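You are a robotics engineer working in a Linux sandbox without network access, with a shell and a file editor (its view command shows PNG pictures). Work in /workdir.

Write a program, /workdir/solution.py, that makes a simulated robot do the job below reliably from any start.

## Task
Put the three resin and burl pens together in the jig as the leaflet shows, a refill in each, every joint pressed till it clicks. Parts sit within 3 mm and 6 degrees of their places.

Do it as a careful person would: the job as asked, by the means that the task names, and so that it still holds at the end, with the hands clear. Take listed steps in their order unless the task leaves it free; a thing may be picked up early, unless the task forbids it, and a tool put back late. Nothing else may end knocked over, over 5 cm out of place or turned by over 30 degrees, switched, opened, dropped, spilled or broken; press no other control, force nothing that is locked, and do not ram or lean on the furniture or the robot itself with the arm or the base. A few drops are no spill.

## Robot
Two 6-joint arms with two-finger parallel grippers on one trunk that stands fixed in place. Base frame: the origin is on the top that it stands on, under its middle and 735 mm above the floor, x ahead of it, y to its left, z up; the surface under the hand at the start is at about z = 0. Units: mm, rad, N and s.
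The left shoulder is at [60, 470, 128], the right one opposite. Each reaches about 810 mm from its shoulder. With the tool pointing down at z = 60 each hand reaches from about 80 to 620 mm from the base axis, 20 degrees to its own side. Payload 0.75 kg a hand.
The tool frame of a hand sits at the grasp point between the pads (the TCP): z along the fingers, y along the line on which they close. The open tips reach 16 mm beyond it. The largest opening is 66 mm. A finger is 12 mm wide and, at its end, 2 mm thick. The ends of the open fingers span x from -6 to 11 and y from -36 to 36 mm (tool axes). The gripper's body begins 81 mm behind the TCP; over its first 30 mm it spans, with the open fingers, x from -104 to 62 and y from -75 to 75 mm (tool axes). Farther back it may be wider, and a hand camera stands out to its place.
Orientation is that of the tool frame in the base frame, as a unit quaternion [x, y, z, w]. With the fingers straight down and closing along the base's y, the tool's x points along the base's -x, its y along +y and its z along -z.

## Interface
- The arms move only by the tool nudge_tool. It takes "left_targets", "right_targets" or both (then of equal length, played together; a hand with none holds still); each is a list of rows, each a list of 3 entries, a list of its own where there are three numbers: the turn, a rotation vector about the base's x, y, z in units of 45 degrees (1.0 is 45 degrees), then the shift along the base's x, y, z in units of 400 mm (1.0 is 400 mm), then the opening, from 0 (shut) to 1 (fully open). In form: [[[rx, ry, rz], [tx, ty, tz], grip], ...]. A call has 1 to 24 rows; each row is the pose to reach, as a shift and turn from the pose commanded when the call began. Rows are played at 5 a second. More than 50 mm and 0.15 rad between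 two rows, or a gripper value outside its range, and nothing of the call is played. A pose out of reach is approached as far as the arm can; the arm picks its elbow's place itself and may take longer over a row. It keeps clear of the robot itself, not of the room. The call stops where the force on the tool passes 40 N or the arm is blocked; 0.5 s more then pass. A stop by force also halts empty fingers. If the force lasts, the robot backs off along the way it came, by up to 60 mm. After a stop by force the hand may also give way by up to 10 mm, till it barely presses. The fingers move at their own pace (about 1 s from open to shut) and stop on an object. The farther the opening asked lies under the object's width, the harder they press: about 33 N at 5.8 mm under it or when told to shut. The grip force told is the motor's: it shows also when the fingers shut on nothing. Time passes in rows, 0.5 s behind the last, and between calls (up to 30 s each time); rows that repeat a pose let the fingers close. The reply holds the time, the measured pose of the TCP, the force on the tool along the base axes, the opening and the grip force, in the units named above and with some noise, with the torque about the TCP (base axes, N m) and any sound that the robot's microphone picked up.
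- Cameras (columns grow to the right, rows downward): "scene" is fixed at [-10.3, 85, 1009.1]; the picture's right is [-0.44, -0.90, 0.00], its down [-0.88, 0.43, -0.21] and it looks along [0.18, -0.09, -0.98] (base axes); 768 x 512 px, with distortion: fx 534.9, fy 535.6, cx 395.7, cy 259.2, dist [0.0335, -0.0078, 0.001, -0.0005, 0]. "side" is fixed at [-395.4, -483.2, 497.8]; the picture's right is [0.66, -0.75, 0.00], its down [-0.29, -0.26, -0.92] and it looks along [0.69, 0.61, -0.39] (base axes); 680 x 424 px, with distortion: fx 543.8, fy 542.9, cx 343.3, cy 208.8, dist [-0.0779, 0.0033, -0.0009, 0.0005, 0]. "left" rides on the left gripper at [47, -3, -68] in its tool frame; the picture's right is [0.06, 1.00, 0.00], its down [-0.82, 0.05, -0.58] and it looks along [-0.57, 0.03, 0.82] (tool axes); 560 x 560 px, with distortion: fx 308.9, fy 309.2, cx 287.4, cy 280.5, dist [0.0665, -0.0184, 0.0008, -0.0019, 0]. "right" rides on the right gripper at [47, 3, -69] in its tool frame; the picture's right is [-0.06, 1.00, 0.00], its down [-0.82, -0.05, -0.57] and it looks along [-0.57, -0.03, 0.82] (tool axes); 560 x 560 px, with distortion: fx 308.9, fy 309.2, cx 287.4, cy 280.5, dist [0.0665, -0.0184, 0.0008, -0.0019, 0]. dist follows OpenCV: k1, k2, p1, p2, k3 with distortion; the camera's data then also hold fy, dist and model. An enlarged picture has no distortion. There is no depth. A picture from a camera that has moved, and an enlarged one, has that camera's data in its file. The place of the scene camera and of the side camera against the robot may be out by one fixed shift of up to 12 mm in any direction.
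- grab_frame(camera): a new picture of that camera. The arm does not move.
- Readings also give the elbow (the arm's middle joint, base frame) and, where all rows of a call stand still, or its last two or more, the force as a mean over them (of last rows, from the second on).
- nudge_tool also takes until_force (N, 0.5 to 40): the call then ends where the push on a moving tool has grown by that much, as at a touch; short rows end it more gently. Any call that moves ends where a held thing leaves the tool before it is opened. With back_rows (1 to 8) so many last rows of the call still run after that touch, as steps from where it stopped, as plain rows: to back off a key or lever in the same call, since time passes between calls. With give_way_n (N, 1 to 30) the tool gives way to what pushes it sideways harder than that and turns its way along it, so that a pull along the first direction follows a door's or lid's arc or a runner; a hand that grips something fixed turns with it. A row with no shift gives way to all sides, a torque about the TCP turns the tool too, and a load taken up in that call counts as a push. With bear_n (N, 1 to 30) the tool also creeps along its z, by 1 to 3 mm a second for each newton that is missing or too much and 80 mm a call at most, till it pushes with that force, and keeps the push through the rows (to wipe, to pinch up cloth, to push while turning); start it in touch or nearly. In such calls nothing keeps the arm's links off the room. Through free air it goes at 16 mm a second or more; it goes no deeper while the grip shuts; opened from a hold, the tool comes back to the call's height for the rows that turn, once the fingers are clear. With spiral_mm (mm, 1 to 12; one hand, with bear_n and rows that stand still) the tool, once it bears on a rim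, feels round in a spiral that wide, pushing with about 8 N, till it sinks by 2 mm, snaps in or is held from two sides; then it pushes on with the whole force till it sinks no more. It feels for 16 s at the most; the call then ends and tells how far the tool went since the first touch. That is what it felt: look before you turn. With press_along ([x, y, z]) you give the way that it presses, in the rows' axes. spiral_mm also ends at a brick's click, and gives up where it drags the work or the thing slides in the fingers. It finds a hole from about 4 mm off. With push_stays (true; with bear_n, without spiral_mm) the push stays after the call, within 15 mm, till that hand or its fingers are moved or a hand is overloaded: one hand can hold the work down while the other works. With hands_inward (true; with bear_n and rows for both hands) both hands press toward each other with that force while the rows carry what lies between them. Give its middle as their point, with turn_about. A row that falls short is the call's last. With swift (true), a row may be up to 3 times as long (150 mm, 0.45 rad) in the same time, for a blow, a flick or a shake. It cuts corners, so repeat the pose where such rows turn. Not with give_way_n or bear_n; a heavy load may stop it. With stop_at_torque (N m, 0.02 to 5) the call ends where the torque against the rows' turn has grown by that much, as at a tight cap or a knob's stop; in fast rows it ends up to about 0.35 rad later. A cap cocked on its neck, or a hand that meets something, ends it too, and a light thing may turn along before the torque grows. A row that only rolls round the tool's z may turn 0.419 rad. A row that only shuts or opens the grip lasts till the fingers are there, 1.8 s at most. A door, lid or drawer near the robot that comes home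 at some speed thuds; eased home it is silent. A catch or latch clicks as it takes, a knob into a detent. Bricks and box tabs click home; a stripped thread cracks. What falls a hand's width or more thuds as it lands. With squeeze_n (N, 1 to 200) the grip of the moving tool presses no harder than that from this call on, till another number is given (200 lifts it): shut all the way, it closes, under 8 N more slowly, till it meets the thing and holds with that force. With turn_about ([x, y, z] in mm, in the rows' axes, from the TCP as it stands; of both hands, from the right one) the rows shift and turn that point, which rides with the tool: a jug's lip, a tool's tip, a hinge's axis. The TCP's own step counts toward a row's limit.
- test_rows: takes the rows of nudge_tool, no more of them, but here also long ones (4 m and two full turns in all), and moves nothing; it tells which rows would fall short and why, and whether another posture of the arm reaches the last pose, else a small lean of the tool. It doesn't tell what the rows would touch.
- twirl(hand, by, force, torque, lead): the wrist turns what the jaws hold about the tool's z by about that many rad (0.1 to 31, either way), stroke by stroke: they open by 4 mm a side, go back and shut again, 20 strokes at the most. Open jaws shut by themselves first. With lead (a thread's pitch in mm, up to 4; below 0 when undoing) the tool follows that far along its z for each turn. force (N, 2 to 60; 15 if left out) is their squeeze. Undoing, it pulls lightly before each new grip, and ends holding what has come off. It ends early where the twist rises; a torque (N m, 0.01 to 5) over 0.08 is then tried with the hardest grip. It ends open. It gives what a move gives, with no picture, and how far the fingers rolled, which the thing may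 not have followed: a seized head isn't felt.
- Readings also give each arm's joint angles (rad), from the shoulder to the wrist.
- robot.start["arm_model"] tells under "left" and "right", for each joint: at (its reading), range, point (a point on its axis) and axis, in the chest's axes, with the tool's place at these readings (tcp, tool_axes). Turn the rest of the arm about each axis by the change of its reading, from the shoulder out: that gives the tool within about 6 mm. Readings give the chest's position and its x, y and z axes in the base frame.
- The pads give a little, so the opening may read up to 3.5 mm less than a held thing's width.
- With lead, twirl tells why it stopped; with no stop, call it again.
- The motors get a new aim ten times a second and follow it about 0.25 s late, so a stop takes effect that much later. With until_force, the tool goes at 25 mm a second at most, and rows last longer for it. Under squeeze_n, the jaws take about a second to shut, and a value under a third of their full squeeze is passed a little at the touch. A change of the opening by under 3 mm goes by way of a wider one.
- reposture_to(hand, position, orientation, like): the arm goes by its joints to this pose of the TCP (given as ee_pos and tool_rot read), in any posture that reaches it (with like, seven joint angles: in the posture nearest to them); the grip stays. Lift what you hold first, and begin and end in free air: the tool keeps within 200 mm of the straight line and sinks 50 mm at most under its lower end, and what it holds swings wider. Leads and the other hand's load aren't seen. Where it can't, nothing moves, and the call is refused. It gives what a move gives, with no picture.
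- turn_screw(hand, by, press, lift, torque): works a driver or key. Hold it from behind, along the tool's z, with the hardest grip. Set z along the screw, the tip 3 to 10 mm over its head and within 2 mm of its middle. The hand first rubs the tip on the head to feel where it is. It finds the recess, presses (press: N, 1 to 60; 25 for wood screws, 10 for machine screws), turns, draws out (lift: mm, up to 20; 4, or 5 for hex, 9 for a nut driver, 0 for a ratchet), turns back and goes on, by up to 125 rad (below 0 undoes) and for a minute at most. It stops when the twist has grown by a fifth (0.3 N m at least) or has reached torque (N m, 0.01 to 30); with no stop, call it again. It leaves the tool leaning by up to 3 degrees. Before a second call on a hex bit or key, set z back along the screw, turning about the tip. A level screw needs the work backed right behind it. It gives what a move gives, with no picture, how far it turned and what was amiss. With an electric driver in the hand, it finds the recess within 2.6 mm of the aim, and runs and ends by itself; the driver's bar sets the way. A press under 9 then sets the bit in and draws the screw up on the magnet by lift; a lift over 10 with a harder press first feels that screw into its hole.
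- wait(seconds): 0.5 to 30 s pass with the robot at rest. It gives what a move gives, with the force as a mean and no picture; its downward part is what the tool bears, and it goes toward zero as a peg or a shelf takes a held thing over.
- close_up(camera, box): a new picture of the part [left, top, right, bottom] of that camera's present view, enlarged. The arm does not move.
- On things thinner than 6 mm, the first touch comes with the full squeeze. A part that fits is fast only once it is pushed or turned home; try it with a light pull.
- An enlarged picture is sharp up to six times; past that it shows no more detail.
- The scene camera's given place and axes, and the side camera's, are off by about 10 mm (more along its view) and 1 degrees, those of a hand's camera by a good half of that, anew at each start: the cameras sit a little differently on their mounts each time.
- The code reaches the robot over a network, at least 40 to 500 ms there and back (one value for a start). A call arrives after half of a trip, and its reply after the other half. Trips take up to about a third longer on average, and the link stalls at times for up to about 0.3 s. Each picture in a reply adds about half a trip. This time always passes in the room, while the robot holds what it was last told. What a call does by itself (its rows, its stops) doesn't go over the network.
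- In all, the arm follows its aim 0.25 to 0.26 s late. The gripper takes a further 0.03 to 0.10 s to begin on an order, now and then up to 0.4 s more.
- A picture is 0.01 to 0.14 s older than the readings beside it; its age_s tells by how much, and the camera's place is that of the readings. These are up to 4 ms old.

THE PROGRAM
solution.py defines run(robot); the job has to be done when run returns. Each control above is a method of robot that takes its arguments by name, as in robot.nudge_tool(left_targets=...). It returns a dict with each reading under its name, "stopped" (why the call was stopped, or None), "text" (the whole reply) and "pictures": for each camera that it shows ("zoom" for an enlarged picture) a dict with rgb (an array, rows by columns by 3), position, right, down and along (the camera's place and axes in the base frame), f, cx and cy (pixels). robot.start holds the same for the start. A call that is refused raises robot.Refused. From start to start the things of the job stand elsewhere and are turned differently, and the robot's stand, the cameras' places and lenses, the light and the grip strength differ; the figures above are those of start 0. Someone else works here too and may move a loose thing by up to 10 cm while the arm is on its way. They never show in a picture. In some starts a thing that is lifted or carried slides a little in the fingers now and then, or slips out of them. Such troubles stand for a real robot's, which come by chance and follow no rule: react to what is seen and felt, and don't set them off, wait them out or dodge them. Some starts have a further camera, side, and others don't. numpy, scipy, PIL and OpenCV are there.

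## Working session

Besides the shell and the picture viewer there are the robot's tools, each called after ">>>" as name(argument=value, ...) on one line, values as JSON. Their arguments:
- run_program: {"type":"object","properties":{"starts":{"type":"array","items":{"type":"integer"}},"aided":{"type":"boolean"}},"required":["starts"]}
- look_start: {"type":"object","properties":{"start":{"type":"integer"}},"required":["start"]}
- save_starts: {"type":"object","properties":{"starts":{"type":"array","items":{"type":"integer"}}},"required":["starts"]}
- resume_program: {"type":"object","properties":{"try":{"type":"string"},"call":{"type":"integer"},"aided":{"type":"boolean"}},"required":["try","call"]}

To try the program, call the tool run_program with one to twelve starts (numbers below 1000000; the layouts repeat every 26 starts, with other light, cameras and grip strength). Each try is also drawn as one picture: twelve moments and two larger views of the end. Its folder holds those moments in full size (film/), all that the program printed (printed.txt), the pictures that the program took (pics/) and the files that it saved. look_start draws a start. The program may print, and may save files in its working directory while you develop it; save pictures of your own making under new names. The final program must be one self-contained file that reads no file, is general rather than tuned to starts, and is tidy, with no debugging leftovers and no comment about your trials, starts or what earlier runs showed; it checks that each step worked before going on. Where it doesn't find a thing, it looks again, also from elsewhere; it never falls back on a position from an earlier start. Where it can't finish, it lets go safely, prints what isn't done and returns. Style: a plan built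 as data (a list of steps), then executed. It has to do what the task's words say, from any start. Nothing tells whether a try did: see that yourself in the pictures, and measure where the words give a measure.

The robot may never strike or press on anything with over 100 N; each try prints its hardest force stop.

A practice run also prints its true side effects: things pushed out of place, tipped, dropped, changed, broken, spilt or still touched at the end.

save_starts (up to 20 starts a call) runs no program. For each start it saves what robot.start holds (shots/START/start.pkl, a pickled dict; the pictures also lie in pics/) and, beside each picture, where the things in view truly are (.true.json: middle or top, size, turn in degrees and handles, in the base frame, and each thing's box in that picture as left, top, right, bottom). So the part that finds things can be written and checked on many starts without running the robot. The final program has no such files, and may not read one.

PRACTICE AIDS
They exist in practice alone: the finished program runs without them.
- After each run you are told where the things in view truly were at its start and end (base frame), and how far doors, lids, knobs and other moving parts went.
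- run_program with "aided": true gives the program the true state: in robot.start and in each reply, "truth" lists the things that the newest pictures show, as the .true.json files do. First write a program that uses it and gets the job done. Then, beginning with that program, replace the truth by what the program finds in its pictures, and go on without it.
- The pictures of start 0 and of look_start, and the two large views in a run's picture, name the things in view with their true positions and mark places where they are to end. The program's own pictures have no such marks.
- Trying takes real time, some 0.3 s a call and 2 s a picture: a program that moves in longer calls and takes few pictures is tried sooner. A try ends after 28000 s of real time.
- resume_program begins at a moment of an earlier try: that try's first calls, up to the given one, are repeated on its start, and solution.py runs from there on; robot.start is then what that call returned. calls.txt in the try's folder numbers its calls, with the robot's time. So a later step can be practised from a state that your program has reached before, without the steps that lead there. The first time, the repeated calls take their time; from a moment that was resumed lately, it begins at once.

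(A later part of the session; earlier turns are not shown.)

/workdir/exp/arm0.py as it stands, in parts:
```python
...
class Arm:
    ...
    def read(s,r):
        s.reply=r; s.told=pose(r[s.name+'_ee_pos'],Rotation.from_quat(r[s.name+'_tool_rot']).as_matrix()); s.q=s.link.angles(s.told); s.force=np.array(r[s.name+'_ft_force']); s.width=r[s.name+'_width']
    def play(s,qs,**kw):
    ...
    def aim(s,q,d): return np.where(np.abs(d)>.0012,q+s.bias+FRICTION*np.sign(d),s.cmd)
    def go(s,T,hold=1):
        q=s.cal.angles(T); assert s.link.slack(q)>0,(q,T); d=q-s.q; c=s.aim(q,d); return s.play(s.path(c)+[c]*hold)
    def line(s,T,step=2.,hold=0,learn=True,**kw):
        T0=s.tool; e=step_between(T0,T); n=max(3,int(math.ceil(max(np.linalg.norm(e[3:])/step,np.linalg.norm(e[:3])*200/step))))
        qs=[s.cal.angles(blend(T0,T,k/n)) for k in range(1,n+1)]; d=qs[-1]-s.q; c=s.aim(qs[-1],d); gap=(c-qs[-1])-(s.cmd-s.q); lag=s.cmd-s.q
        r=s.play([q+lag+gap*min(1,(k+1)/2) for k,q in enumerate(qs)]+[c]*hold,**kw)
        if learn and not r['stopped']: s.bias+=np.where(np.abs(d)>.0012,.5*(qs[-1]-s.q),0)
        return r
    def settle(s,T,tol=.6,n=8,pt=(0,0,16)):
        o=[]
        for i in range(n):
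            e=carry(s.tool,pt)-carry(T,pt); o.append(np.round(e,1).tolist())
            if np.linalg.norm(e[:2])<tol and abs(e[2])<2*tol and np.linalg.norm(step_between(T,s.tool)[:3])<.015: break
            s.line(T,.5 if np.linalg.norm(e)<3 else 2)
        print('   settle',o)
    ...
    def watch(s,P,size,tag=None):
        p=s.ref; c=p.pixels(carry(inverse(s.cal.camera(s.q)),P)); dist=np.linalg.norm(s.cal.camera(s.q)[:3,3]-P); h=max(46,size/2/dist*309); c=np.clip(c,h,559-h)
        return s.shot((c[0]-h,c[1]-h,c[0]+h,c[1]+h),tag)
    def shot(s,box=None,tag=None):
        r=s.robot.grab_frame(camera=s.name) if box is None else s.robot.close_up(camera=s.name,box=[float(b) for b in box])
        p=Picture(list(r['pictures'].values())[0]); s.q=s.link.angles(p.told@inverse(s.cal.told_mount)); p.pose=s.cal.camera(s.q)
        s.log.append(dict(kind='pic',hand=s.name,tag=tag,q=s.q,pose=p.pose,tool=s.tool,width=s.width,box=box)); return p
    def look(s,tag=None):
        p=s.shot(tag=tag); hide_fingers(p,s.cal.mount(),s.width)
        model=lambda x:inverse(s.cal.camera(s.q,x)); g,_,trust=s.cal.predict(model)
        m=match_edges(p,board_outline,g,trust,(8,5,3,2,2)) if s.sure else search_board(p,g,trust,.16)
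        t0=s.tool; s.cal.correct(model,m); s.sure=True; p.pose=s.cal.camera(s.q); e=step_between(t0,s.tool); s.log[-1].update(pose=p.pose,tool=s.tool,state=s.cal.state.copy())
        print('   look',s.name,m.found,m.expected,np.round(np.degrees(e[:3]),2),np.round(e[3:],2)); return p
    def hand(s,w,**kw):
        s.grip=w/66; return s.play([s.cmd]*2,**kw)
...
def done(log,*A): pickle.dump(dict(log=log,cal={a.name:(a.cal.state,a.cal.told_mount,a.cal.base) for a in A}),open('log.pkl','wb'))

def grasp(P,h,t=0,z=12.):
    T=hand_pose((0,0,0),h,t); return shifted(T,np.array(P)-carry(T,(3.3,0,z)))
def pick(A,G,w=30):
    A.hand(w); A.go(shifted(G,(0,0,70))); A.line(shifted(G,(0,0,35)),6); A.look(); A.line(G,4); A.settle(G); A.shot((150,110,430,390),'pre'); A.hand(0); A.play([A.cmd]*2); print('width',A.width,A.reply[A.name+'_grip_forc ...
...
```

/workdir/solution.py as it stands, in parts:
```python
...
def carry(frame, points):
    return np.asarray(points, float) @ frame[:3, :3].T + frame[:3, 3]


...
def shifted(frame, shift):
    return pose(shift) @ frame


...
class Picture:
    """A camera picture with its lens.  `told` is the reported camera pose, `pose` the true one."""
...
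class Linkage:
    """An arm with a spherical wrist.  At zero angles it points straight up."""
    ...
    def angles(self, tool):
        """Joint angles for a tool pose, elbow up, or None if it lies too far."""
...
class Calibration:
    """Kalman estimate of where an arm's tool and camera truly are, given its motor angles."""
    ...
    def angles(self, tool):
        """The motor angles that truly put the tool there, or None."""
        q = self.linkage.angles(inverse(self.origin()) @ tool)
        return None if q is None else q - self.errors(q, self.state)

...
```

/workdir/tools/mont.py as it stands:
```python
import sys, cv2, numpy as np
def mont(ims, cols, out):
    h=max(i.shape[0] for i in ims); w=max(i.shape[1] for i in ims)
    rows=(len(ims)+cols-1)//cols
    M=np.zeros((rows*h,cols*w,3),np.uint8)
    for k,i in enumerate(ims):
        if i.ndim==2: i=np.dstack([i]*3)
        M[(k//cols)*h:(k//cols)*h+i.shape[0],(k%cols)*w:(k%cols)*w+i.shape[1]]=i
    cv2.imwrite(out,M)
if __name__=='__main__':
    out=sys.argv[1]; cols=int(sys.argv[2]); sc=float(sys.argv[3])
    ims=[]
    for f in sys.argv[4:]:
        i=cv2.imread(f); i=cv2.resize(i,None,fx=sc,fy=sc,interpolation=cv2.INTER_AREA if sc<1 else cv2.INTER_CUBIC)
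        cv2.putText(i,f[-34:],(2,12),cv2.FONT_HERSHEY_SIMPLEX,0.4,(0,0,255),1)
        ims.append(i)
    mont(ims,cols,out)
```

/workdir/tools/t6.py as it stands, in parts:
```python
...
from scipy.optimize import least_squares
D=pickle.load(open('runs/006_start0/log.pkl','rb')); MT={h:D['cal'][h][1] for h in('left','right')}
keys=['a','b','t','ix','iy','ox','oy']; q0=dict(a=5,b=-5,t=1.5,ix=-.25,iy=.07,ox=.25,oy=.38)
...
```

```bash
cd /workdir && cat exp/arm0.py exp/e5.py tools/lib.py; tail -30 runs/008_start0/calls.txt; tail -40 runs/008_start0/printed.txt
```

```text
import pickle
FRICTION=np.array([4,10,4.5,2.5,3,3.5])*1e-3
class Arm:
    def __init__(s,robot,name,base,log):
        s.robot,s.name,s.log=robot,name,log; st=robot.start
        s.link=Linkage(st['arm_model'][name],st['chest position']); s.grip=1.
        s.read(robot.wait(seconds=1)); pic=Picture(robot.grab_frame(camera=name)['pictures'][name])
        s.cal=Calibration(s.link,base,inverse(s.told)@pic.told); s.cmd=s.q.copy(); s.bias=np.zeros(6); s.sure=False; s.ref=pic; s.fingers(pic)
    def read(s,r):
        s.reply=r; s.told=pose(r[s.name+'_ee_pos'],Rotation.from_quat(r[s.name+'_tool_rot']).as_matrix()); s.q=s.link.angles(s.told); s.force=np.array(r[s.name+'_ft_force']); s.width=r[s.name+'_width']
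    def play(s,qs,**kw):
        for i in range(0,len(qs),24):
            T0=s.link.tool(s.cmd); rows=[]
            for q in qs[i:i+24]:
                T=s.link.tool(q); rows.append([(turn_vector(T[:3,:3]@T0[:3,:3].T)/(math.pi/4)).tolist(),((T-T0)[:3,3]/400).tolist(),float(s.grip)])
            q0=s.q; c0=s.cmd; r=s.robot.nudge_tool(**{s.name+'_targets':rows},**kw); s.read(r); s.cmd=qs[i:i+24][-1].copy(); s.cal.travelled(s.q-q0)
            s.log.append(dict(kind='move',hand=s.name,qs=qs[i:i+24],c0=c0,q0=q0,q=s.q,kw=kw,text=r['text'],stopped=r['stopped'],force=s.force,width=s.width,tool=s.tool))
            ex=[x for x in r['text'].split('\n') if not x.startswith(('time','left_','right_','chest','left joints','right joints'))]
            if ex or r['stopped']: print('   !',r['stopped'],ex)
            if r['stopped']: s.cmd=s.q+s.bias; break
        return r
    @property
    def tool(s): return s.cal.tool(s.q)
    def path(s,q1):
        q0=s.cmd; n=1
        while True:
            qs=[q0+(q1-q0)*k/n for k in range(n+1)]; T=[s.link.tool(q) for q in qs]; d=np.array([step_between(a,b) for a,b in zip(T,T[1:])])
            if np.linalg.norm(d[:,3:],axis=1).max()<45 and np.linalg.norm(d[:,:3],axis=1).max()<.14: return qs[1:]
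            n+=1
    def aim(s,q,d): return np.where(np.abs(d)>.0012,q+s.bias+FRICTION*np.sign(d),s.cmd)
    def go(s,T,hold=1):
        q=s.cal.angles(T); assert s.link.slack(q)>0,(q,T); d=q-s.q; c=s.aim(q,d); return s.play(s.path(c)+[c]*hold)
    def line(s,T,step=2.,hold=0,learn=True,**kw):
        T0=s.tool; e=step_between(T0,T); n=max(3,int(math.ceil(max(np.linalg.norm(e[3:])/step,np.linalg.norm(e[:3])*200/step))))
        qs=[s.cal.angles(blend(T0,T,k/n)) for k in range(1,n+1)]; d=qs[-1]-s.q; c=s.aim(qs[-1],d); gap=(c-qs[-1])-(s.cmd-s.q); lag=s.cmd-s.q
        r=s.play([q+lag+gap*min(1,(k+1)/2) for k,q in enumerate(qs)]+[c]*hold,**kw)
        if learn and not r['stopped']: s.bias+=np.where(np.abs(d)>.0012,.5*(qs[-1]-s.q),0)
        return r
    def settle(s,T,tol=.6,n=8,pt=(0,0,16)):
        o=[]
        for i in range(n):
            e=carry(s.tool,pt)-carry(T,pt); o.append(np.round(e,1).tolist())
            if np.linalg.norm(e[:2])<tol and abs(e[2])<2*tol and np.linalg.norm(step_between(T,s.tool)[:3])<.015: break
            s.line(T,.5 if np.linalg.norm(e)<3 else 2)
        print('   settle',o)
    def fingers(s,p):
        o=finger_outline(s.width); model=lambda x:inverse(s.cal.mount(x)); g,_,tr=s.cal.predict(model)
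        ms=[match_edges(p,lambda e:o,g,tr,(20,12,6,3,2),pose((x,y,z))@g) for x in(-4,4) for y in(-4,4) for z in(-10,0,10)]; m=max(ms,key=lambda m:m.found); s.cal.correct(model,m); print('   fingers',m.found,m.expected,s.cal.state[12:18])
    def watch(s,P,size,tag=None):
        p=s.ref; c=p.pixels(carry(inverse(s.cal.camera(s.q)),P)); dist=np.linalg.norm(s.cal.camera(s.q)[:3,3]-P); h=max(46,size/2/dist*309); c=np.clip(c,h,559-h)
        return s.shot((c[0]-h,c[1]-h,c[0]+h,c[1]+h),tag)
    def shot(s,box=None,tag=None):
        r=s.robot.grab_frame(camera=s.name) if box is None else s.robot.close_up(camera=s.name,box=[float(b) for b in box])
        p=Picture(list(r['pictures'].values())[0]); s.q=s.link.angles(p.told@inverse(s.cal.told_mount)); p.pose=s.cal.camera(s.q)
        s.log.append(dict(kind='pic',hand=s.name,tag=tag,q=s.q,pose=p.pose,tool=s.tool,width=s.width,box=box)); return p
    def look(s,tag=None):
        p=s.shot(tag=tag); hide_fingers(p,s.cal.mount(),s.width)
        model=lambda x:inverse(s.cal.camera(s.q,x)); g,_,trust=s.cal.predict(model)
        m=match_edges(p,board_outline,g,trust,(8,5,3,2,2)) if s.sure else search_board(p,g,trust,.16)
        t0=s.tool; s.cal.correct(model,m); s.sure=True; p.pose=s.cal.camera(s.q); e=step_between(t0,s.tool); s.log[-1].update(pose=p.pose,tool=s.tool,state=s.cal.state.copy())
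        print('   look',s.name,m.found,m.expected,np.round(np.degrees(e[:3]),2),np.round(e[3:],2)); return p
    def hand(s,w,**kw):
        s.grip=w/66; return s.play([s.cmd]*2,**kw)
def setup(robot):
    log=[]; b=find_board(Picture(robot.start['pictures']['scene'])); A={h:Arm(robot,h,inverse(b),log) for h in('left','right')}; return log,A['left'],A['right']
def done(log,*A): pickle.dump(dict(log=log,cal={a.name:(a.cal.state,a.cal.told_mount,a.cal.base) for a in A}),open('log.pkl','wb'))

def grasp(P,h,t=0,z=12.):
    T=hand_pose((0,0,0),h,t); return shifted(T,np.array(P)-carry(T,(3.3,0,z)))
def pick(A,G,w=30):
    A.hand(w); A.go(shifted(G,(0,0,70))); A.line(shifted(G,(0,0,35)),6); A.look(); A.line(G,4); A.settle(G); A.shot((150,110,430,390),'pre'); A.hand(0); A.play([A.cmd]*2); print('width',A.width,A.reply[A.name+'_grip_force'],A.tool[:3,3]-G[:3,3]); return A.tool
def lower(A,T,dz,step,fmax=25):
    z0=T[2,3]; lag=None
    for k in range(1,int(dz/step)+1):
        q=A.cal.angles(shifted(T,(0,0,-k*step)))
        if lag is None: lag=A.aim(q,q-A.q)-q
        c=A.cmd; r=A.play([c+(q+lag-c)*u for u in(1/3,2/3,1)]); print('   cmd',-k*step,'at',carry(A.tool,(3.3,0,12))-carry(T,(3.3,0,12)),'F',A.force,'dq',(A.cmd-lag-A.q)*1e3,A.width)
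        if r['stopped'] or A.force[2]>fmax or 'click' in r['text']: break
def run(robot):
    np.set_printoptions(suppress=True,linewidth=250,precision=1)
    log,L,R=setup(robot)
    try:
        R.go(hand_pose((-20,-300,230),0))
        for p,h,t in [((-20,30,210),0,0),((-30,130,190),-80,20)]: L.go(hand_pose(p,h,t)); L.look()
        L.go(hand_pose((-73,200,190),0,0))
        for p,h,t in [((-20,-120,210),20,0),((-19,-75,135),90,52)]: R.go(hand_pose(p,h,t)); R.look()
        G=pick(L,grasp((-73,160,50),0)); L.line(shifted(G,(0,0,60)),4)
        T=grasp((-19,62,110),0); L.go(T); L.look(); L.shot((150,110,430,390),'held'); R.look(); R.watch(np.array([-19,62,100]),70,'nib')
        T=grasp((-19,62,85),0); L.line(T,2); L.settle(T)
        lower(L,T,46,2); R.watch(np.array([-19,62,60]),70,'nib in'); L.shot((150,110,430,390),'in')
        L.cmd=L.cmd; L.line(L.tool,learn=False); L.hand(25); L.line(shifted(L.tool,(0,0,60)),5); R.watch(np.array([-19,62,60]),50,'nib left')
        G=pick(L,grasp((118-290,171-25,42),0)); L.line(shifted(G,(0,0,100)),6)
        T=grasp((-19,62,140),0); L.go(T); L.look(); L.shot((150,90,430,370),'held'); R.watch(np.array([-19,62,125]),80,'barrel')
    finally: done(log,L,R)
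import glob,json,pickle,sys,os,cv2,numpy as np
sys.path.insert(0,'/workdir/tools'); from mont import mont
np.set_printoptions(precision=2,suppress=True,linewidth=200)
exec(compile(''.join(open(f).read() for f in sorted(glob.glob('/workdir/src/*.py'))),'/workdir/view/all.py','exec'))
open('/workdir/view/all.py','w').write(''.join(open(f).read() for f in sorted(glob.glob('/workdir/src/*.py'))))
def loadpic(f):
    d=json.load(open(f.replace('.png','.json'))); d['rgb']=cv2.imread(f)[...,::-1].copy(); return Picture(d)
def truth(s):
    return json.load(open(f'/workdir/shots/{s}/pics/000_scene.true.json'))['things']
def dyof(s): return [t for t in truth(s) if t['name']=='gold nib'][0]['centre'][1]-160
def dots(im,px,col=(0,0,255),r=1):
    for u in np.reshape(px,(-1,2)):
        if np.all(np.abs(u)<5000): cv2.circle(im,tuple(np.round(u*16).astype(int).tolist()),int(r*16),col,-1,cv2.LINE_AA,4)
    return im
51 71.2 s nudge_tool
52 72.5 s nudge_tool
53 73.8 s nudge_tool
54 75.0 s nudge_tool
55 76.2 s nudge_tool
56 77.5 s nudge_tool
57 78.8 s nudge_tool
58 80.0 s nudge_tool
59 81.3 s nudge_tool
60 81.5 s close_up
61 81.7 s close_up
62 83.0 s nudge_tool
63 84.2 s nudge_tool
64 87.5 s nudge_tool
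65 87.7 s close_up
66 89.0 s nudge_tool
67 90.8 s nudge_tool
68 93.1 s nudge_tool
69 93.2 s grab_frame
70 96.2 s nudge_tool
71 97.5 s nudge_tool
72 98.7 s nudge_tool
73 98.8 s close_up
74 100.3 s nudge_tool
75 101.4 s nudge_tool
76 105.4 s nudge_tool
77 107.3 s nudge_tool
78 107.4 s grab_frame
79 107.7 s close_up
80 107.9 s close_up
   fingers 116 116 [0.  0.  0.  3.7 0.9 2.4]
   fingers 114 116 [ 0.  -0.   0.   4.4  2.5 -2.3]
   look left 444 460 [-0.4  2.5 -0.6] [-13.8  -0.3   0.6]
   look left 541 650 [ 0.3  0.1 -0.3] [1.  0.9 0.2]
   look right 411 423 [ 0.3  1.4 -0.5] [ -9.3 -14.7  -0.8]
   look right 432 521 [-0.2  0.1 -0.1] [ 1.1 -0.2 -0.1]
   look left 256 282 [-0.  -0.  -0.1] [ 0.1 -0.   0.4]
   settle [[-1.0, 0.8, 1.1], [-1.5, 2.2, 0.1], [-1.7, 2.0, -0.9], [-0.2, 0.4, -0.3]]
width 11.3 33.1 [ 0.3  0.2 -0.3]
   look left 201 242 [-0.  0.  0.] [-0.2 -0.1  0.3]
   look right 447 523 [-0. -0. -0.] [0.1 0.  0.1]
   settle [[1.4, -1.2, -3.5], [0.9, 0.9, -3.9], [-0.6, 1.7, -2.4], [-1.2, 0.7, -0.8], [-0.6, -0.2, 0.6]]
   cmd -2 at [ 0.4 -1.7 -0.7] F [-0.7  0.2  0.8] dq [ 0.3  1.6  2.3  1.5  4.3 -4.3] 11.3
   cmd -4 at [ 0.6 -1.5 -2.1] F [ 0.2 -1.7  2.1] dq [ 0.2  1.2  5.   0.5  0.1 -3.9] 11.3
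   cmd -6 at [ 0.6 -1.6 -4.1] F [-0.4  0.   1.9] dq [-0.1  2.1  3.6  1.4  2.4 -4.3] 11.3
   cmd -8 at [ 0.7 -1.6 -5.8] F [ 1.2 -1.4  1.9] dq [ 0.1  1.2  5.8  0.3 -0.6 -3.6] 11.3
   cmd -10 at [ 1.  -1.2 -8.2] F [-0.3 -0.9  2.3] dq [-0.9  1.5  3.9  0.3  0.9 -4.4] 11.3
   cmd -12 at [ 0.9 -1.2 -9.7] F [ 0.4 -1.9  2.2] dq [-0.6  2.1  4.9  0.2 -0.6 -3.9] 11.3
   cmd -14 at [  1.   -1.3 -11.8] F [-0.2  0.1  2.1] dq [-0.7  1.6  5.2  0.1 -0.5 -3.8] 11.3
   cmd -16 at [  0.4  -0.7 -14.1] F [-0.4 -1.2  2.5] dq [-0.5  2.3  3.3  0.9 -1.9 -3.6] 11.3
   cmd -18 at [  0.4  -0.3 -16.4] F [0.  1.2 3.9] dq [-0.9  3.1  1.   0.8 -0.4 -1.8] 11.3
   cmd -20 at [  0.6  -0.4 -18.6] F [-0.8  0.9  3.4] dq [-1.5  0.3  4.4  1.6 -3.7 -2.5] 11.3
   cmd -22 at [  0.2  -0.2 -20.8] F [-0.9 -0.1  3.3] dq [-0.5  3.1 -0.4  0.6  0.9 -0.9] 11.3
   cmd -24 at [  0.4  -0.4 -22.7] F [-0.5  0.9  3.2] dq [-1.5  1.7  1.8  2.4 -0.9 -2.5] 11.3
   cmd -26 at [  0.4  -0.4 -23.5] F [-0.1  0.   3.6] dq [-1.5  3.3  3.6  2.4 -4.3 -2.4] 11.3
   cmd -28 at [  0.4  -0.4 -26.1] F [0.4 1.3 3.6] dq [-0.9  4.4 -0.3  1.3  1.2 -1.1] 11.3
   cmd -30 at [  0.   -0.6 -27.3] F [-1.3  1.8  5.8] dq [-0.4  3.6  4.1  2.2 -5.  -0.8] 11.3
   cmd -32 at [  0.1  -0.7 -27.4] F [0.  0.6 9.6] dq [ 0.1  7.5  4.7  1.2 -6.9  0.1] 11.3
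   cmd -34 at [ -0.   -0.8 -27.5] F [-1.8  0.  12.9] dq [-0.1 11.   6.   2.3 -9.9 -0.4] 11.3
   cmd -36 at [ -0.   -1.  -27.6] F [-1.4  1.5 15.2] dq [ -0.8  15.6   5.9   4.3 -10.9  -1.9] 11.3
   cmd -38 at [  0.   -1.1 -27.6] F [-2.   2.5 17. ] dq [ -0.4  19.8   6.5   3.4 -13.   -1. ] 11.3
   cmd -40 at [  0.   -1.2 -27.7] F [-1.8  2.7 19.4] dq [ -0.7  23.2   7.9   4.4 -16.1  -1.7] 11.3
   cmd -42 at [  0.6  -1.  -28. ] F [-2.7  4.4 18.5] dq [ -1.1  26.1   9.5   2.4 -19.5  -1.3] 11.3
   cmd -44 at [  0.7  -1.  -28.4] F [-2.9  4.  23.6] dq [ -1.3  28.3  11.8   2.4 -24.1  -1.4] 11.3
   cmd -46 at [  0.7  -1.1 -28.4] F [-3.2  5.3 25.8] dq [ -0.9  32.6  12.3   1.5 -26.1  -0.5] 11.3
   look left 163 228 [-0.1 -0.  -0. ] [0.3 0.1 0.1]
   settle [[-0.0, -0.5, 3.6], [0.5, -0.4, 1.3], [0.3, 0.3, 0.6]]
width 14.4 33.3 [ 0.5  0.5 -0.3]
   look left 285 317 [ 0.  -0.   0.1] [ 0.3  0.  -0.1]
```

View /workdir/start0/pics/000_scene.png

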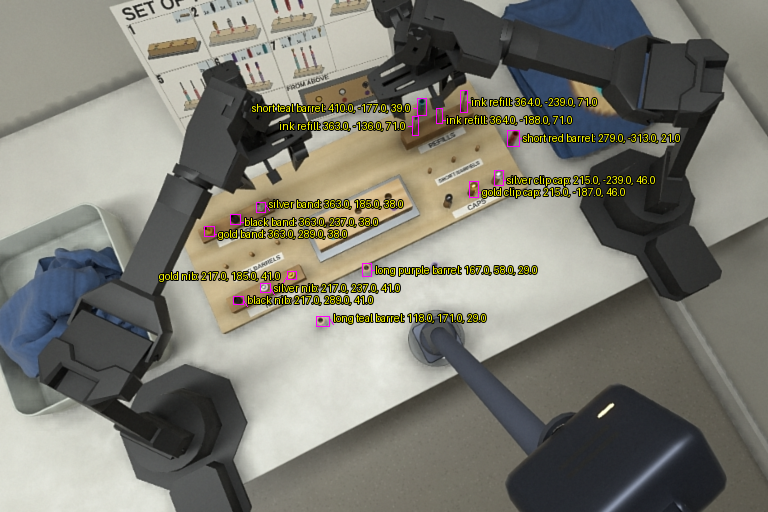

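```bash
cd /workdir && ls runs/008_start0 runs/008_start0/pics | head -80; cat shots/0/pics/000_scene.true.json | head -c 3000
```

```text
runs/008_start0:
calls.txt
film
film.png
log.pkl
pics
printed.txt
solution.py

runs/008_start0/pics:
000_left.json
000_left.png
000_right.json
000_right.png
000_scene.json
000_scene.png
000_side.json
000_side.png
002_left.json
002_left.png
004_right.json
004_right.png
008_left.json
008_left.png
011_left.json
011_left.png
015_right.json
015_right.png
018_right.json
018_right.png
023_left.json
023_left.png
029_zoom.json
029_zoom.png
035_left.json
035_left.png
036_zoom.json
036_zoom.png
037_right.json
037_right.png
038_zoom.json
038_zoom.png
074_zoom.json
074_zoom.png
075_zoom.json
075_zoom.png
080_zoom.json
080_zoom.png
085_left.json
085_left.png
090_zoom.json
090_zoom.png
096_left.json
096_left.png
097_zoom.json
097_zoom.png
098_zoom.json
098_zoom.png
{"time_s": 0.0, "things": [{"name": "gold nib", "centre": [217.0, 185.0, 41.0], "size": [13.0, 13.0, 42.0], "yaw": -90.0, "tilt": 0, "foot_top_z": [20.0, 62.0], "box": [287, 271, 296, 279]}, {"name": "ink refill", "centre": [363.0, -136.0, 71.0], "size": [5.0, 5.0, 98.0], "yaw": -90.0, "tilt": 2, "foot_top_z": [22.0, 120.0], "box": [412, 116, 418, 135]}, {"name": "silver nib", "centre": [217.0, 237.0, 41.0], "size": [13.0, 13.0, 42.0], "yaw": -90.0, "tilt": 0, "foot_top_z": [20.0, 62.0], "box": [260, 283, 270, 292]}, {"name": "ink refill", "centre": [364.0, -188.0, 71.0], "size": [5.0, 5.0, 98.0], "yaw": -90.0, "tilt": 2, "foot_top_z": [22.0, 120.0], "box": [436, 108, 442, 123]}, {"name": "black nib", "centre": [217.0, 289.0, 41.0], "size": [13.0, 13.0, 42.0], "yaw": -90.0, "tilt": 0, "foot_top_z": [20.0, 62.0], "box": [233, 296, 243, 304]}, {"name": "ink refill", "centre": [364.0, -239.0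, 71.0], "size": [5.0, 5.0, 98.0], "yaw": -90.0, "tilt": 2, "foot_top_z": [22.0, 120.0], "box": [460, 90, 467, 112]}, {"name": "long teal barrel", "centre": [118.0, 171.0, 29.0], "size": [16.0, 16.0, 58.0], "yaw": -33.0, "tilt": 0, "foot_top_z": [0.0, 58.0], "box": [316, 316, 329, 326]}, {"name": "gold band", "centre": [363.0, 289.0, 38.0], "size": [17.0, 17.0, 33.0], "yaw": -90.0, "tilt": 0, "foot_top_z": [21.0, 54.0], "box": [204, 226, 214, 236]}, {"name": "short teal barrel", "centre": [410.0, -177.0, 39.0], "size": [16.0, 16.0, 42.0], "yaw": 100.0, "tilt": 0, "foot_top_z": [18.0, 60.0], "box": [417, 98, 426, 115]}, {"name": "gold clip cap", "centre": [215.0, -187.0, 46.0], "size": [14.0, 18.0, 44.0], "yaw": -90.0, "tilt": 0, "foot_top_z": [24.0, 69.0], "box": [469, 181, 478, 197]}, {"name": "long red barrel", "centre": [422.0, 290.0, 47.0], "size": [16.0, 16.0, 58.0], "yaw": 25.0, "tilt": 0, "foot_top_z": [18.0, 76.0]}, {"name": "silver band", "centre": [363.0, 185.0, 38.0], "size": [17.0, 17.0, 33.0], "yaw": -90.0, "tilt": 0, "foot_top_z": [21.0, 54.0], "box": [256, 202, 265, 212]}, {"name": "short red barrel", "centre": [279.0, -313.0, 21.0], "size": [16.0, 16.0, 42.0], "yaw": 137.0, "tilt": 0, "foot_top_z": [0.0, 42.0], "box": [507, 130, 519, 146]}, {"name": "silver clip cap", "centre": [215.0, -239.0, 46.0], "size": [14.0, 18.0, 44.0], "yaw": -90.0, "tilt": 0, "foot_top_z": [24.0, 69.0], "box": [494, 170, 503, 185]}, {"name": "long purple barrel", "centre": [167.0, 58.0, 29.0], "size": [16.0, 16.0, 58.0], "yaw": -35.0, "tilt": 0, "foot_top_z": [0.0, 58.0], "box": [362, 263, 371, 276]}, {"name": "black band", "centre": [363.0, 237.0, 38.0], "size": [17.0, 17.0, 33.0], "yaw": -90.0, "tilt": 0, "foot_top_z": [21.0, 54.0], "box": [230, 214, 240, 224]}]}
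```

```bash
cd /workdir && ls view | head -80; ls runs/003_start4/pics runs/004_start0/pics | grep png | tr '\n' ' '; python3 tools/mont.py view/m.png 3 0.9 runs/008_start0/pics/{036,038,080,090,097,098}_zoom.png
```

```text
a.png
all.py
b.png
ba.pkl
000_left.png 000_right.png 000_scene.png 000_side.png 001_zoom.png 002_zoom.png 003_zoom.png 004_zoom.png 005_zoom.png 006_zoom.png 007_zoom.png 008_zoom.png 000_left.png 000_right.png 000_scene.png 000_side.png 003_scene.png 004_zoom.png 005_zoom.png 006_zoom.png 007_zoom.png 008_zoom.png 009_zoom.png 011_left.png 014_left.png 016_left.png 018_left.png 021_left.png 023_left.png 026_left.png 028_left.png 030_left.png 034_left.png 038_left.png 042_right.png 044_right.png 046_right.png 049_right.png 051_right.png 054_right.png 056_right.png 058_right.png 061_right.png 065_right.png 068_right.png 
```

View /workdir/view/m.png

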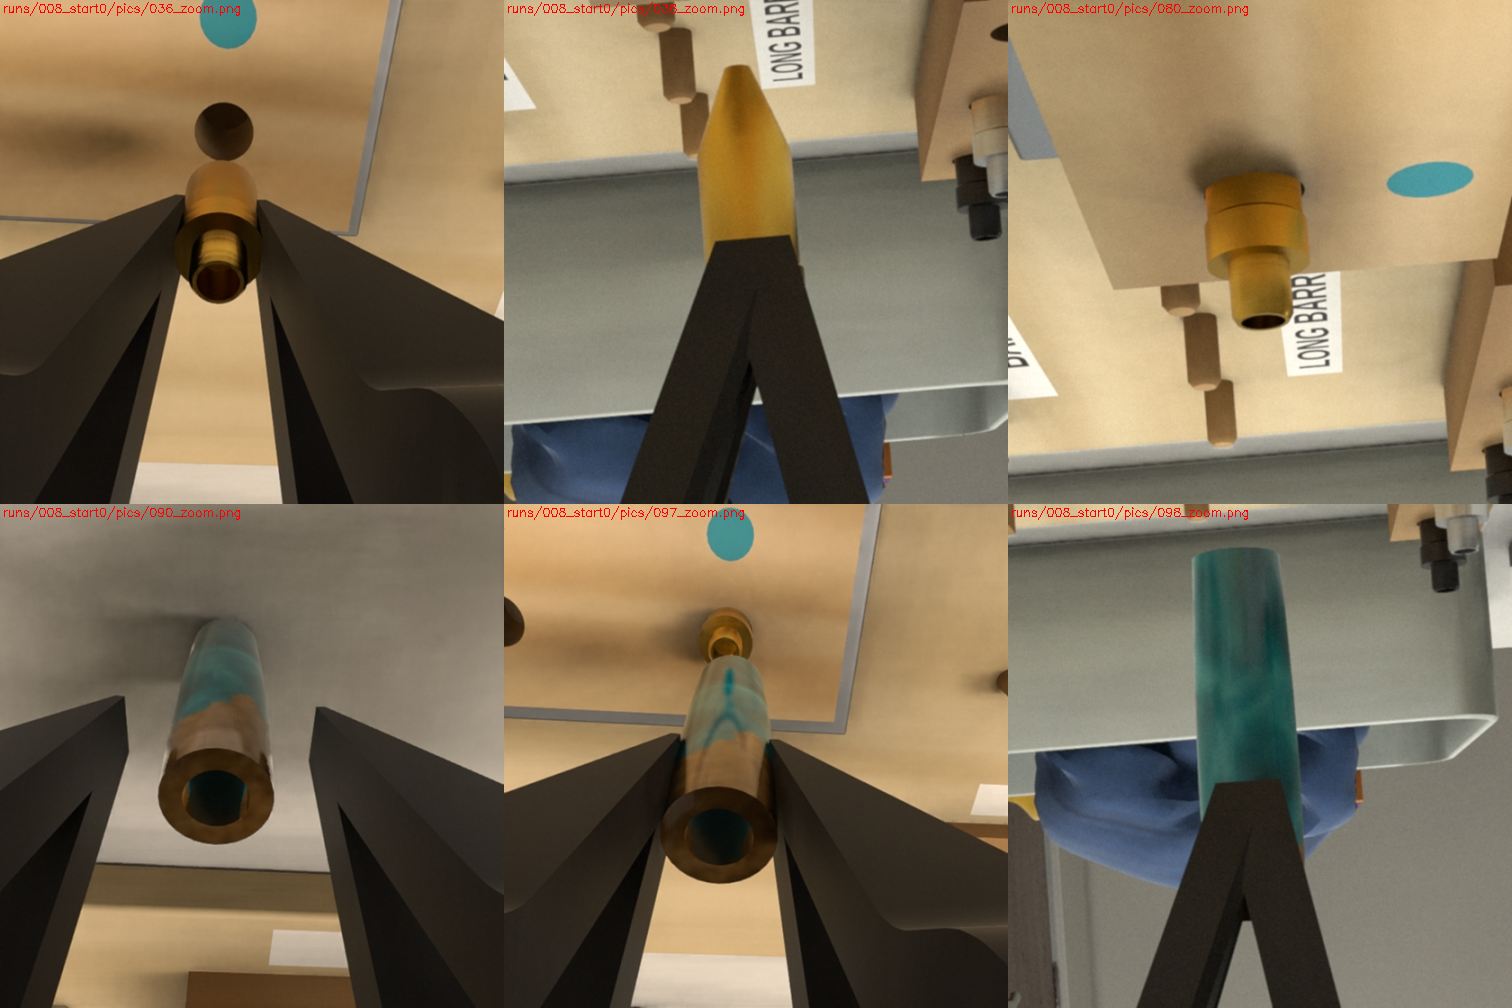

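```bash
cd /workdir && python3 tools/mont.py view/m.png 3 0.75 runs/003_start4/pics/00{1,2,3,4,5,6}_zoom.png
```

```text
(no output)
```

View /workdir/view/m.png

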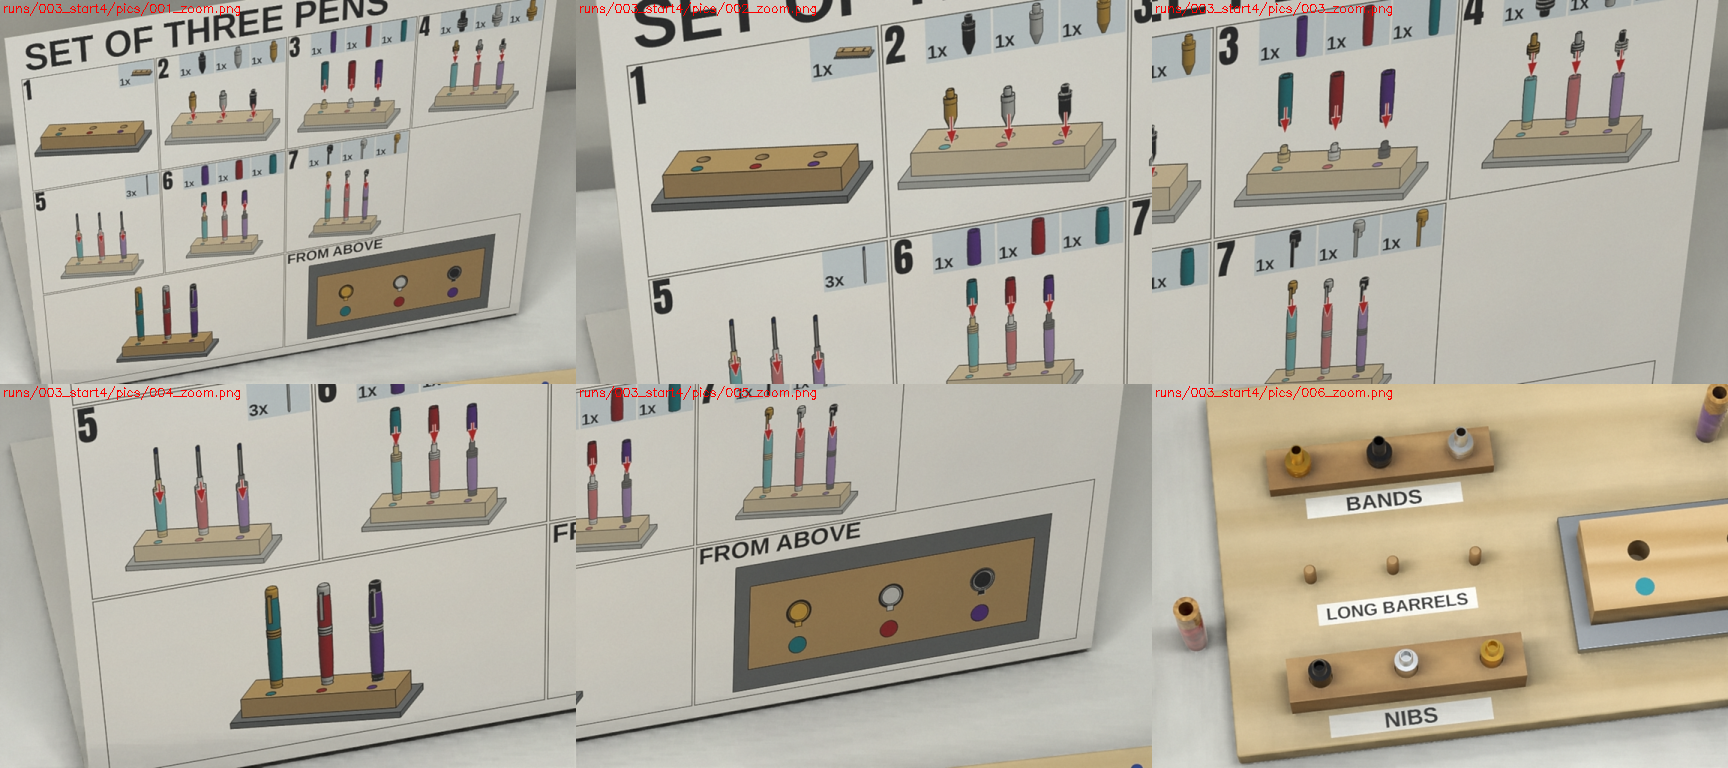

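```bash
cd /workdir && cat > tools/mk.py <<'EOF'
"""mk.py exp_file [run_dir]: build an experimental solution.py, with the calibration of an earlier run."""
import sys,glob,pickle,base64
src=''.join(open(f).read() for f in sorted(glob.glob('/workdir/src/[a-e]_*.py')))+open('/workdir/exp/arm0.py').read()
if len(sys.argv)>2:
    d=pickle.load(open(sys.argv[2]+'/log.pkl','rb')); s=int(sys.argv[2].rstrip('/').split('start')[-1]); st=pickle.load(open(f'/workdir/shots/{s}/start.pkl','rb'))
    blob=dict(cal={k:[x.tolist() for x in v] for k,v in d['cal'].items()},model=st['arm_model'],chest=list(st['chest position']),cmd={})
    for h in('left','right'):
        m=[e for e in d['log'] if e['kind']=='move' and e['hand']==h]
        blob['cmd'][h]=m[-1]['qs'][-1].tolist()
    src+='\nBLOB='+repr(blob)+'\n'
open('/workdir/solution.py','w').write(src+open(sys.argv[1]).read())
EOF
cat >> exp/arm0.py <<'EOF'
def restore(robot,grips):
    log=[]; A={}
    r=robot.wait(seconds=.5)
    for h in('left','right'):
        s=Arm.__new__(Arm); s.robot,s.name,s.log=robot,h,log; s.link=Linkage(BLOB['model'][h],BLOB['chest']); s.grip=grips[h]; s.read(r)
        st,m,b=map(np.array,BLOB['cal'][h]); s.cal=Calibration(s.link,b,m); s.cal.state=st; s.cal.covariance*=.01; s.cmd=np.array(BLOB['cmd'][h]); s.bias=np.zeros(6); s.sure=True
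        s.ref=Picture(robot.grab_frame(camera=h)['pictures'][h]); A[h]=s
    return log,A['left'],A['right']
def stepdown(A,T,dz,step,fmax=34,pt=(3.3,0,12)):
    lag=None
    for k in range(1,int(dz/step)+1):
        q=A.cal.angles(shifted(T,(0,0,-k*step)))
        if lag is None: lag=A.aim(q,q-A.q)-q
        c=A.cmd; r=A.play([c+(q+lag-c)*u for u in(1/2,1)]); print('   cmd',-k*step,'at',carry(A.tool,pt),'F',A.force,A.width)
        if r['stopped'] or A.force[2]>fmax or 'click' in r['text']: break
EOF
cat > exp/e6.py <<'EOF'
def run(robot):
    np.set_printoptions(suppress=True,linewidth=250,precision=1)
    log,L,R=restore(robot,dict(left=0.,right=1.))
    try:
        T=grasp((-19,62,122),0); L.line(T,2); L.settle(T)
        R.watch(np.array([-19,62,75]),50,'before'); L.shot((150,90,430,370),'before')
        stepdown(L,T,70,2); R.watch(np.array([-19,62,75]),50,'after'); L.shot((150,90,430,370),'after')
        L.line(L.tool,learn=False); L.hand(28); L.line(shifted(L.tool,(0,0,50)),5); R.watch(np.array([-19,62,90]),90,'left'); L.shot((150,90,430,370),'left')
        G=pick(L,grasp((73,264,37),0),32); L.line(shifted(G,(0,0,120)),6)
        T=grasp((-19,62,155),0); L.go(T); L.look(); L.shot((150,90,430,370),'held'); R.watch(np.array([-19,62,140]),70,'band')
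    finally: done(log,L,R)
EOF
python3 tools/mk.py exp/e6.py runs/008_start0 && python3 -c "import ast;ast.parse(open('/workdir/solution.py').read())"
```

```text
(no output)
```

>>> resume_program(try="008_start0", call=80)

```text
start 0: the program ran to its end; ended at 182 s after 66 calls; force stops 0; side effects: pn band teal is still touched; picture: runs/009_start0/film.png
truly, at the start (base frame, mm): gold nib middle [217.0, 185.0, 41.0], turned -90.0 degrees; ink refill middle [363.0, -136.0, 71.0], turned -90.0 degrees; silver nib middle [217.0, 237.0, 41.0], turned -90.0 degrees; ink refill middle [364.0, -188.0, 71.0], turned -90.0 degrees; black nib middle [217.0, 289.0, 41.0], turned -90.0 degrees; ink refill middle [364.0, -239.0, 71.0], turned -90.0 degrees; long teal barrel middle [118.0, 171.0, 29.0], turned -33.0 degrees; gold band middle [363.0, 289.0, 38.0], turned -90.0 degrees; short teal barrel middle [410.0, -177.0, 39.0], turned 100.0 degrees; gold clip cap middle [215.0, -187.0, 46.0], turned -90.0 degrees; long red barrel middle [422.0, 290.0, 47.0], turned 25.0 degrees; silver band middle [363.0, 185.0, 38.0], turned -90.0 degrees; short red barrel middle [279.0, -313.0, 21.0], turned 137.0 degrees; silver clip cap middle [215.0, -239.0, 46.0], turned -90.0 degrees; long purple barrel middle [167.0, 58.0, 29.0], turned -35.0 degrees; black band middle [363.0, 237.0, 38.0], turned -90.0 degrees
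truly, at the end (base frame, mm): gold nib middle [270.0, 88.0, 49.0], turned -101.0 degrees; ink refill middle [363.0, -136.0, 71.0], turned -90.0 degrees; silver nib middle [217.0, 237.0, 41.0], turned -90.0 degrees; ink refill middle [364.0, -188.0, 71.0], turned -90.0 degrees; black nib middle [217.0, 289.0, 41.0], turned -90.0 degrees; ink refill middle [364.0, -239.0, 71.0], turned -90.0 degrees; long teal barrel middle [331.0, 83.0, 25.0], turned 6.0 degrees; gold band middle [268.0, 86.0, 149.0], turned -90.0 degrees; short teal barrel middle [410.0, -177.0, 39.0], turned 100.0 degrees; gold clip cap middle [215.0, -187.0, 46.0], turned -90.0 degrees; long red barrel middle [422.0, 290.0, 47.0], turned 25.0 degrees; silver band middle [363.0, 185.0, 38.0], turned -90.0 degrees; short red barrel middle [279.0, -313.0, 21.0], turned 137.0 degrees; silver clip cap middle [215.0, -239.0, 46.0], turned -90.0 degrees; long purple barrel middle [167.0, 58.0, 29.0], turned -35.0 degrees; black band middle [363.0, 237.0, 38.0], turned -90.0 degrees
   settle [[0.8, 0.8, -1.3], [-0.8, 1.3, -1.6], [-1.1, 1.7, -1.3], [-0.5, 0.6, -1.0], [0.1, -0.2, -0.8]]
   cmd -2 at [-17.6  59.4 121.6] F [-0.5  0.   0.7] 14.4
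   cmd -4 at [-16.6  58.6 121.6] F [ 0.1 -2.1  1.7] 14.4
   cmd -6 at [-16.6  57.6 121.5] F [ 0.7 -2.3  2. ] 14.4
   cmd -8 at [-16.4  58.2 119.9] F [ 0.9 -1.7  3.2] 14.4
   cmd -10 at [-16.2  57.5 118.5] F [-0.2 -0.8  1.7] 14.4
   cmd -12 at [-16.4  58.  116.8] F [0.  0.3 1.8] 14.0
   cmd -14 at [-16.6  58.5 114.7] F [ 0.4 -1.   3.1] 14.0
   cmd -16 at [-16.6  58.2 112.7] F [-0.3 -0.9  2.2] 14.0
   cmd -18 at [-16.5  58.3 111.2] F [ 0.5 -1.9  5.4] 14.0
   cmd -20 at [-16.4  58.  111. ] F [ 1.  -2.3 10.1] 14.0
   cmd -22 at [-16.1  57.6 110.8] F [ 1.1 -3.2 10. ] 14.0
   cmd -24 at [-15.8  57.  110.6] F [ 1.1 -3.  12.2] 14.0
   cmd -26 at [-15.6  56.8 110.6] F [ 1.6 -3.1 14.2] 14.0
   cmd -28 at [-14.8  56.4 110.3] F [ 0.7 -1.7 16. ] 14.0
   cmd -30 at [-14.   55.8 109.9] F [ 1.4 -1.7 15.9] 14.0
   cmd -32 at [-13.2  55.7 109.7] F [ 1.6 -0.6 17.3] 14.0
   cmd -34 at [-12.8  55.4 109.3] F [ 1.3 -1.8 18.5] 14.0
   cmd -36 at [-12.4  54.9 109. ] F [ 0.2  2.5 17.8] 13.7
   cmd -38 at [-12.1  54.5 108.9] F [ 0.6  1.2 20.1] 13.7
   cmd -40 at [-11.6  53.9 108.6] F [ 0.1  2.5 21. ] 13.7
   cmd -42 at [-11.   53.7 108.3] F [ 0.3 -0.3 22.2] 13.7
   cmd -44 at [ -9.6  52.7 107.6] F [ 1.2 -1.1 23. ] 13.7
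   cmd -46 at [ -8.1  52.3 106.9] F [ 2.4 -0.5 24.5] 14.0
   cmd -48 at [ -7.   51.7 106.6] F [ 2.2 -0.8 24.7] 13.7
   cmd -50 at [ -6.4  51.6 106.1] F [ 2.9 -1.4 23.7] 13.7
   cmd -52 at [-5.6 52.3 97. ] F [ 3.3 -2.6 19.4] 13.7
   cmd -54 at [-5.2 51.4 96.8] F [ 4.3 -4.  20.8] 13.7
   cmd -56 at [-4.9 50.7 96.4] F [ 6.4 -6.  23.2] 13.7
   cmd -58 at [-6.6 52.1 88.6] F [ 4.8 -5.1 18.4] 14.0
   cmd -60 at [-6.7 52.  88.5] F [ 4.6 -4.8 21. ] 13.7
   cmd -62 at [-6.8 51.7 88.5] F [ 3.8 -4.5 23.2] 13.7
   cmd -64 at [-7.  51.6 88.4] F [ 3.4 -3.6 26.4] 13.7
   cmd -66 at [-7.  51.2 88.3] F [ 3.7 -3.8 27.5] 13.7
   cmd -68 at [-6.7 50.6 88.3] F [ 4.2 -3.1 29.5] 13.7
   cmd -70 at [-6.4 50.2 87.9] F [ 2.8 -1.2 29.8] 13.7
   look left 128 132 [ 0.1 -0.  -0.1] [ 0.  -0.1 -0.8]
   settle [[0.3, 0.2, 2.9], [-0.5, 0.2, 0.3]]
width 15.6 33.7 [-0.6  0.2  0. ]
   look left 321 388 [-0.1  0.  -0. ] [-0.7 -0.6  1.2]
```

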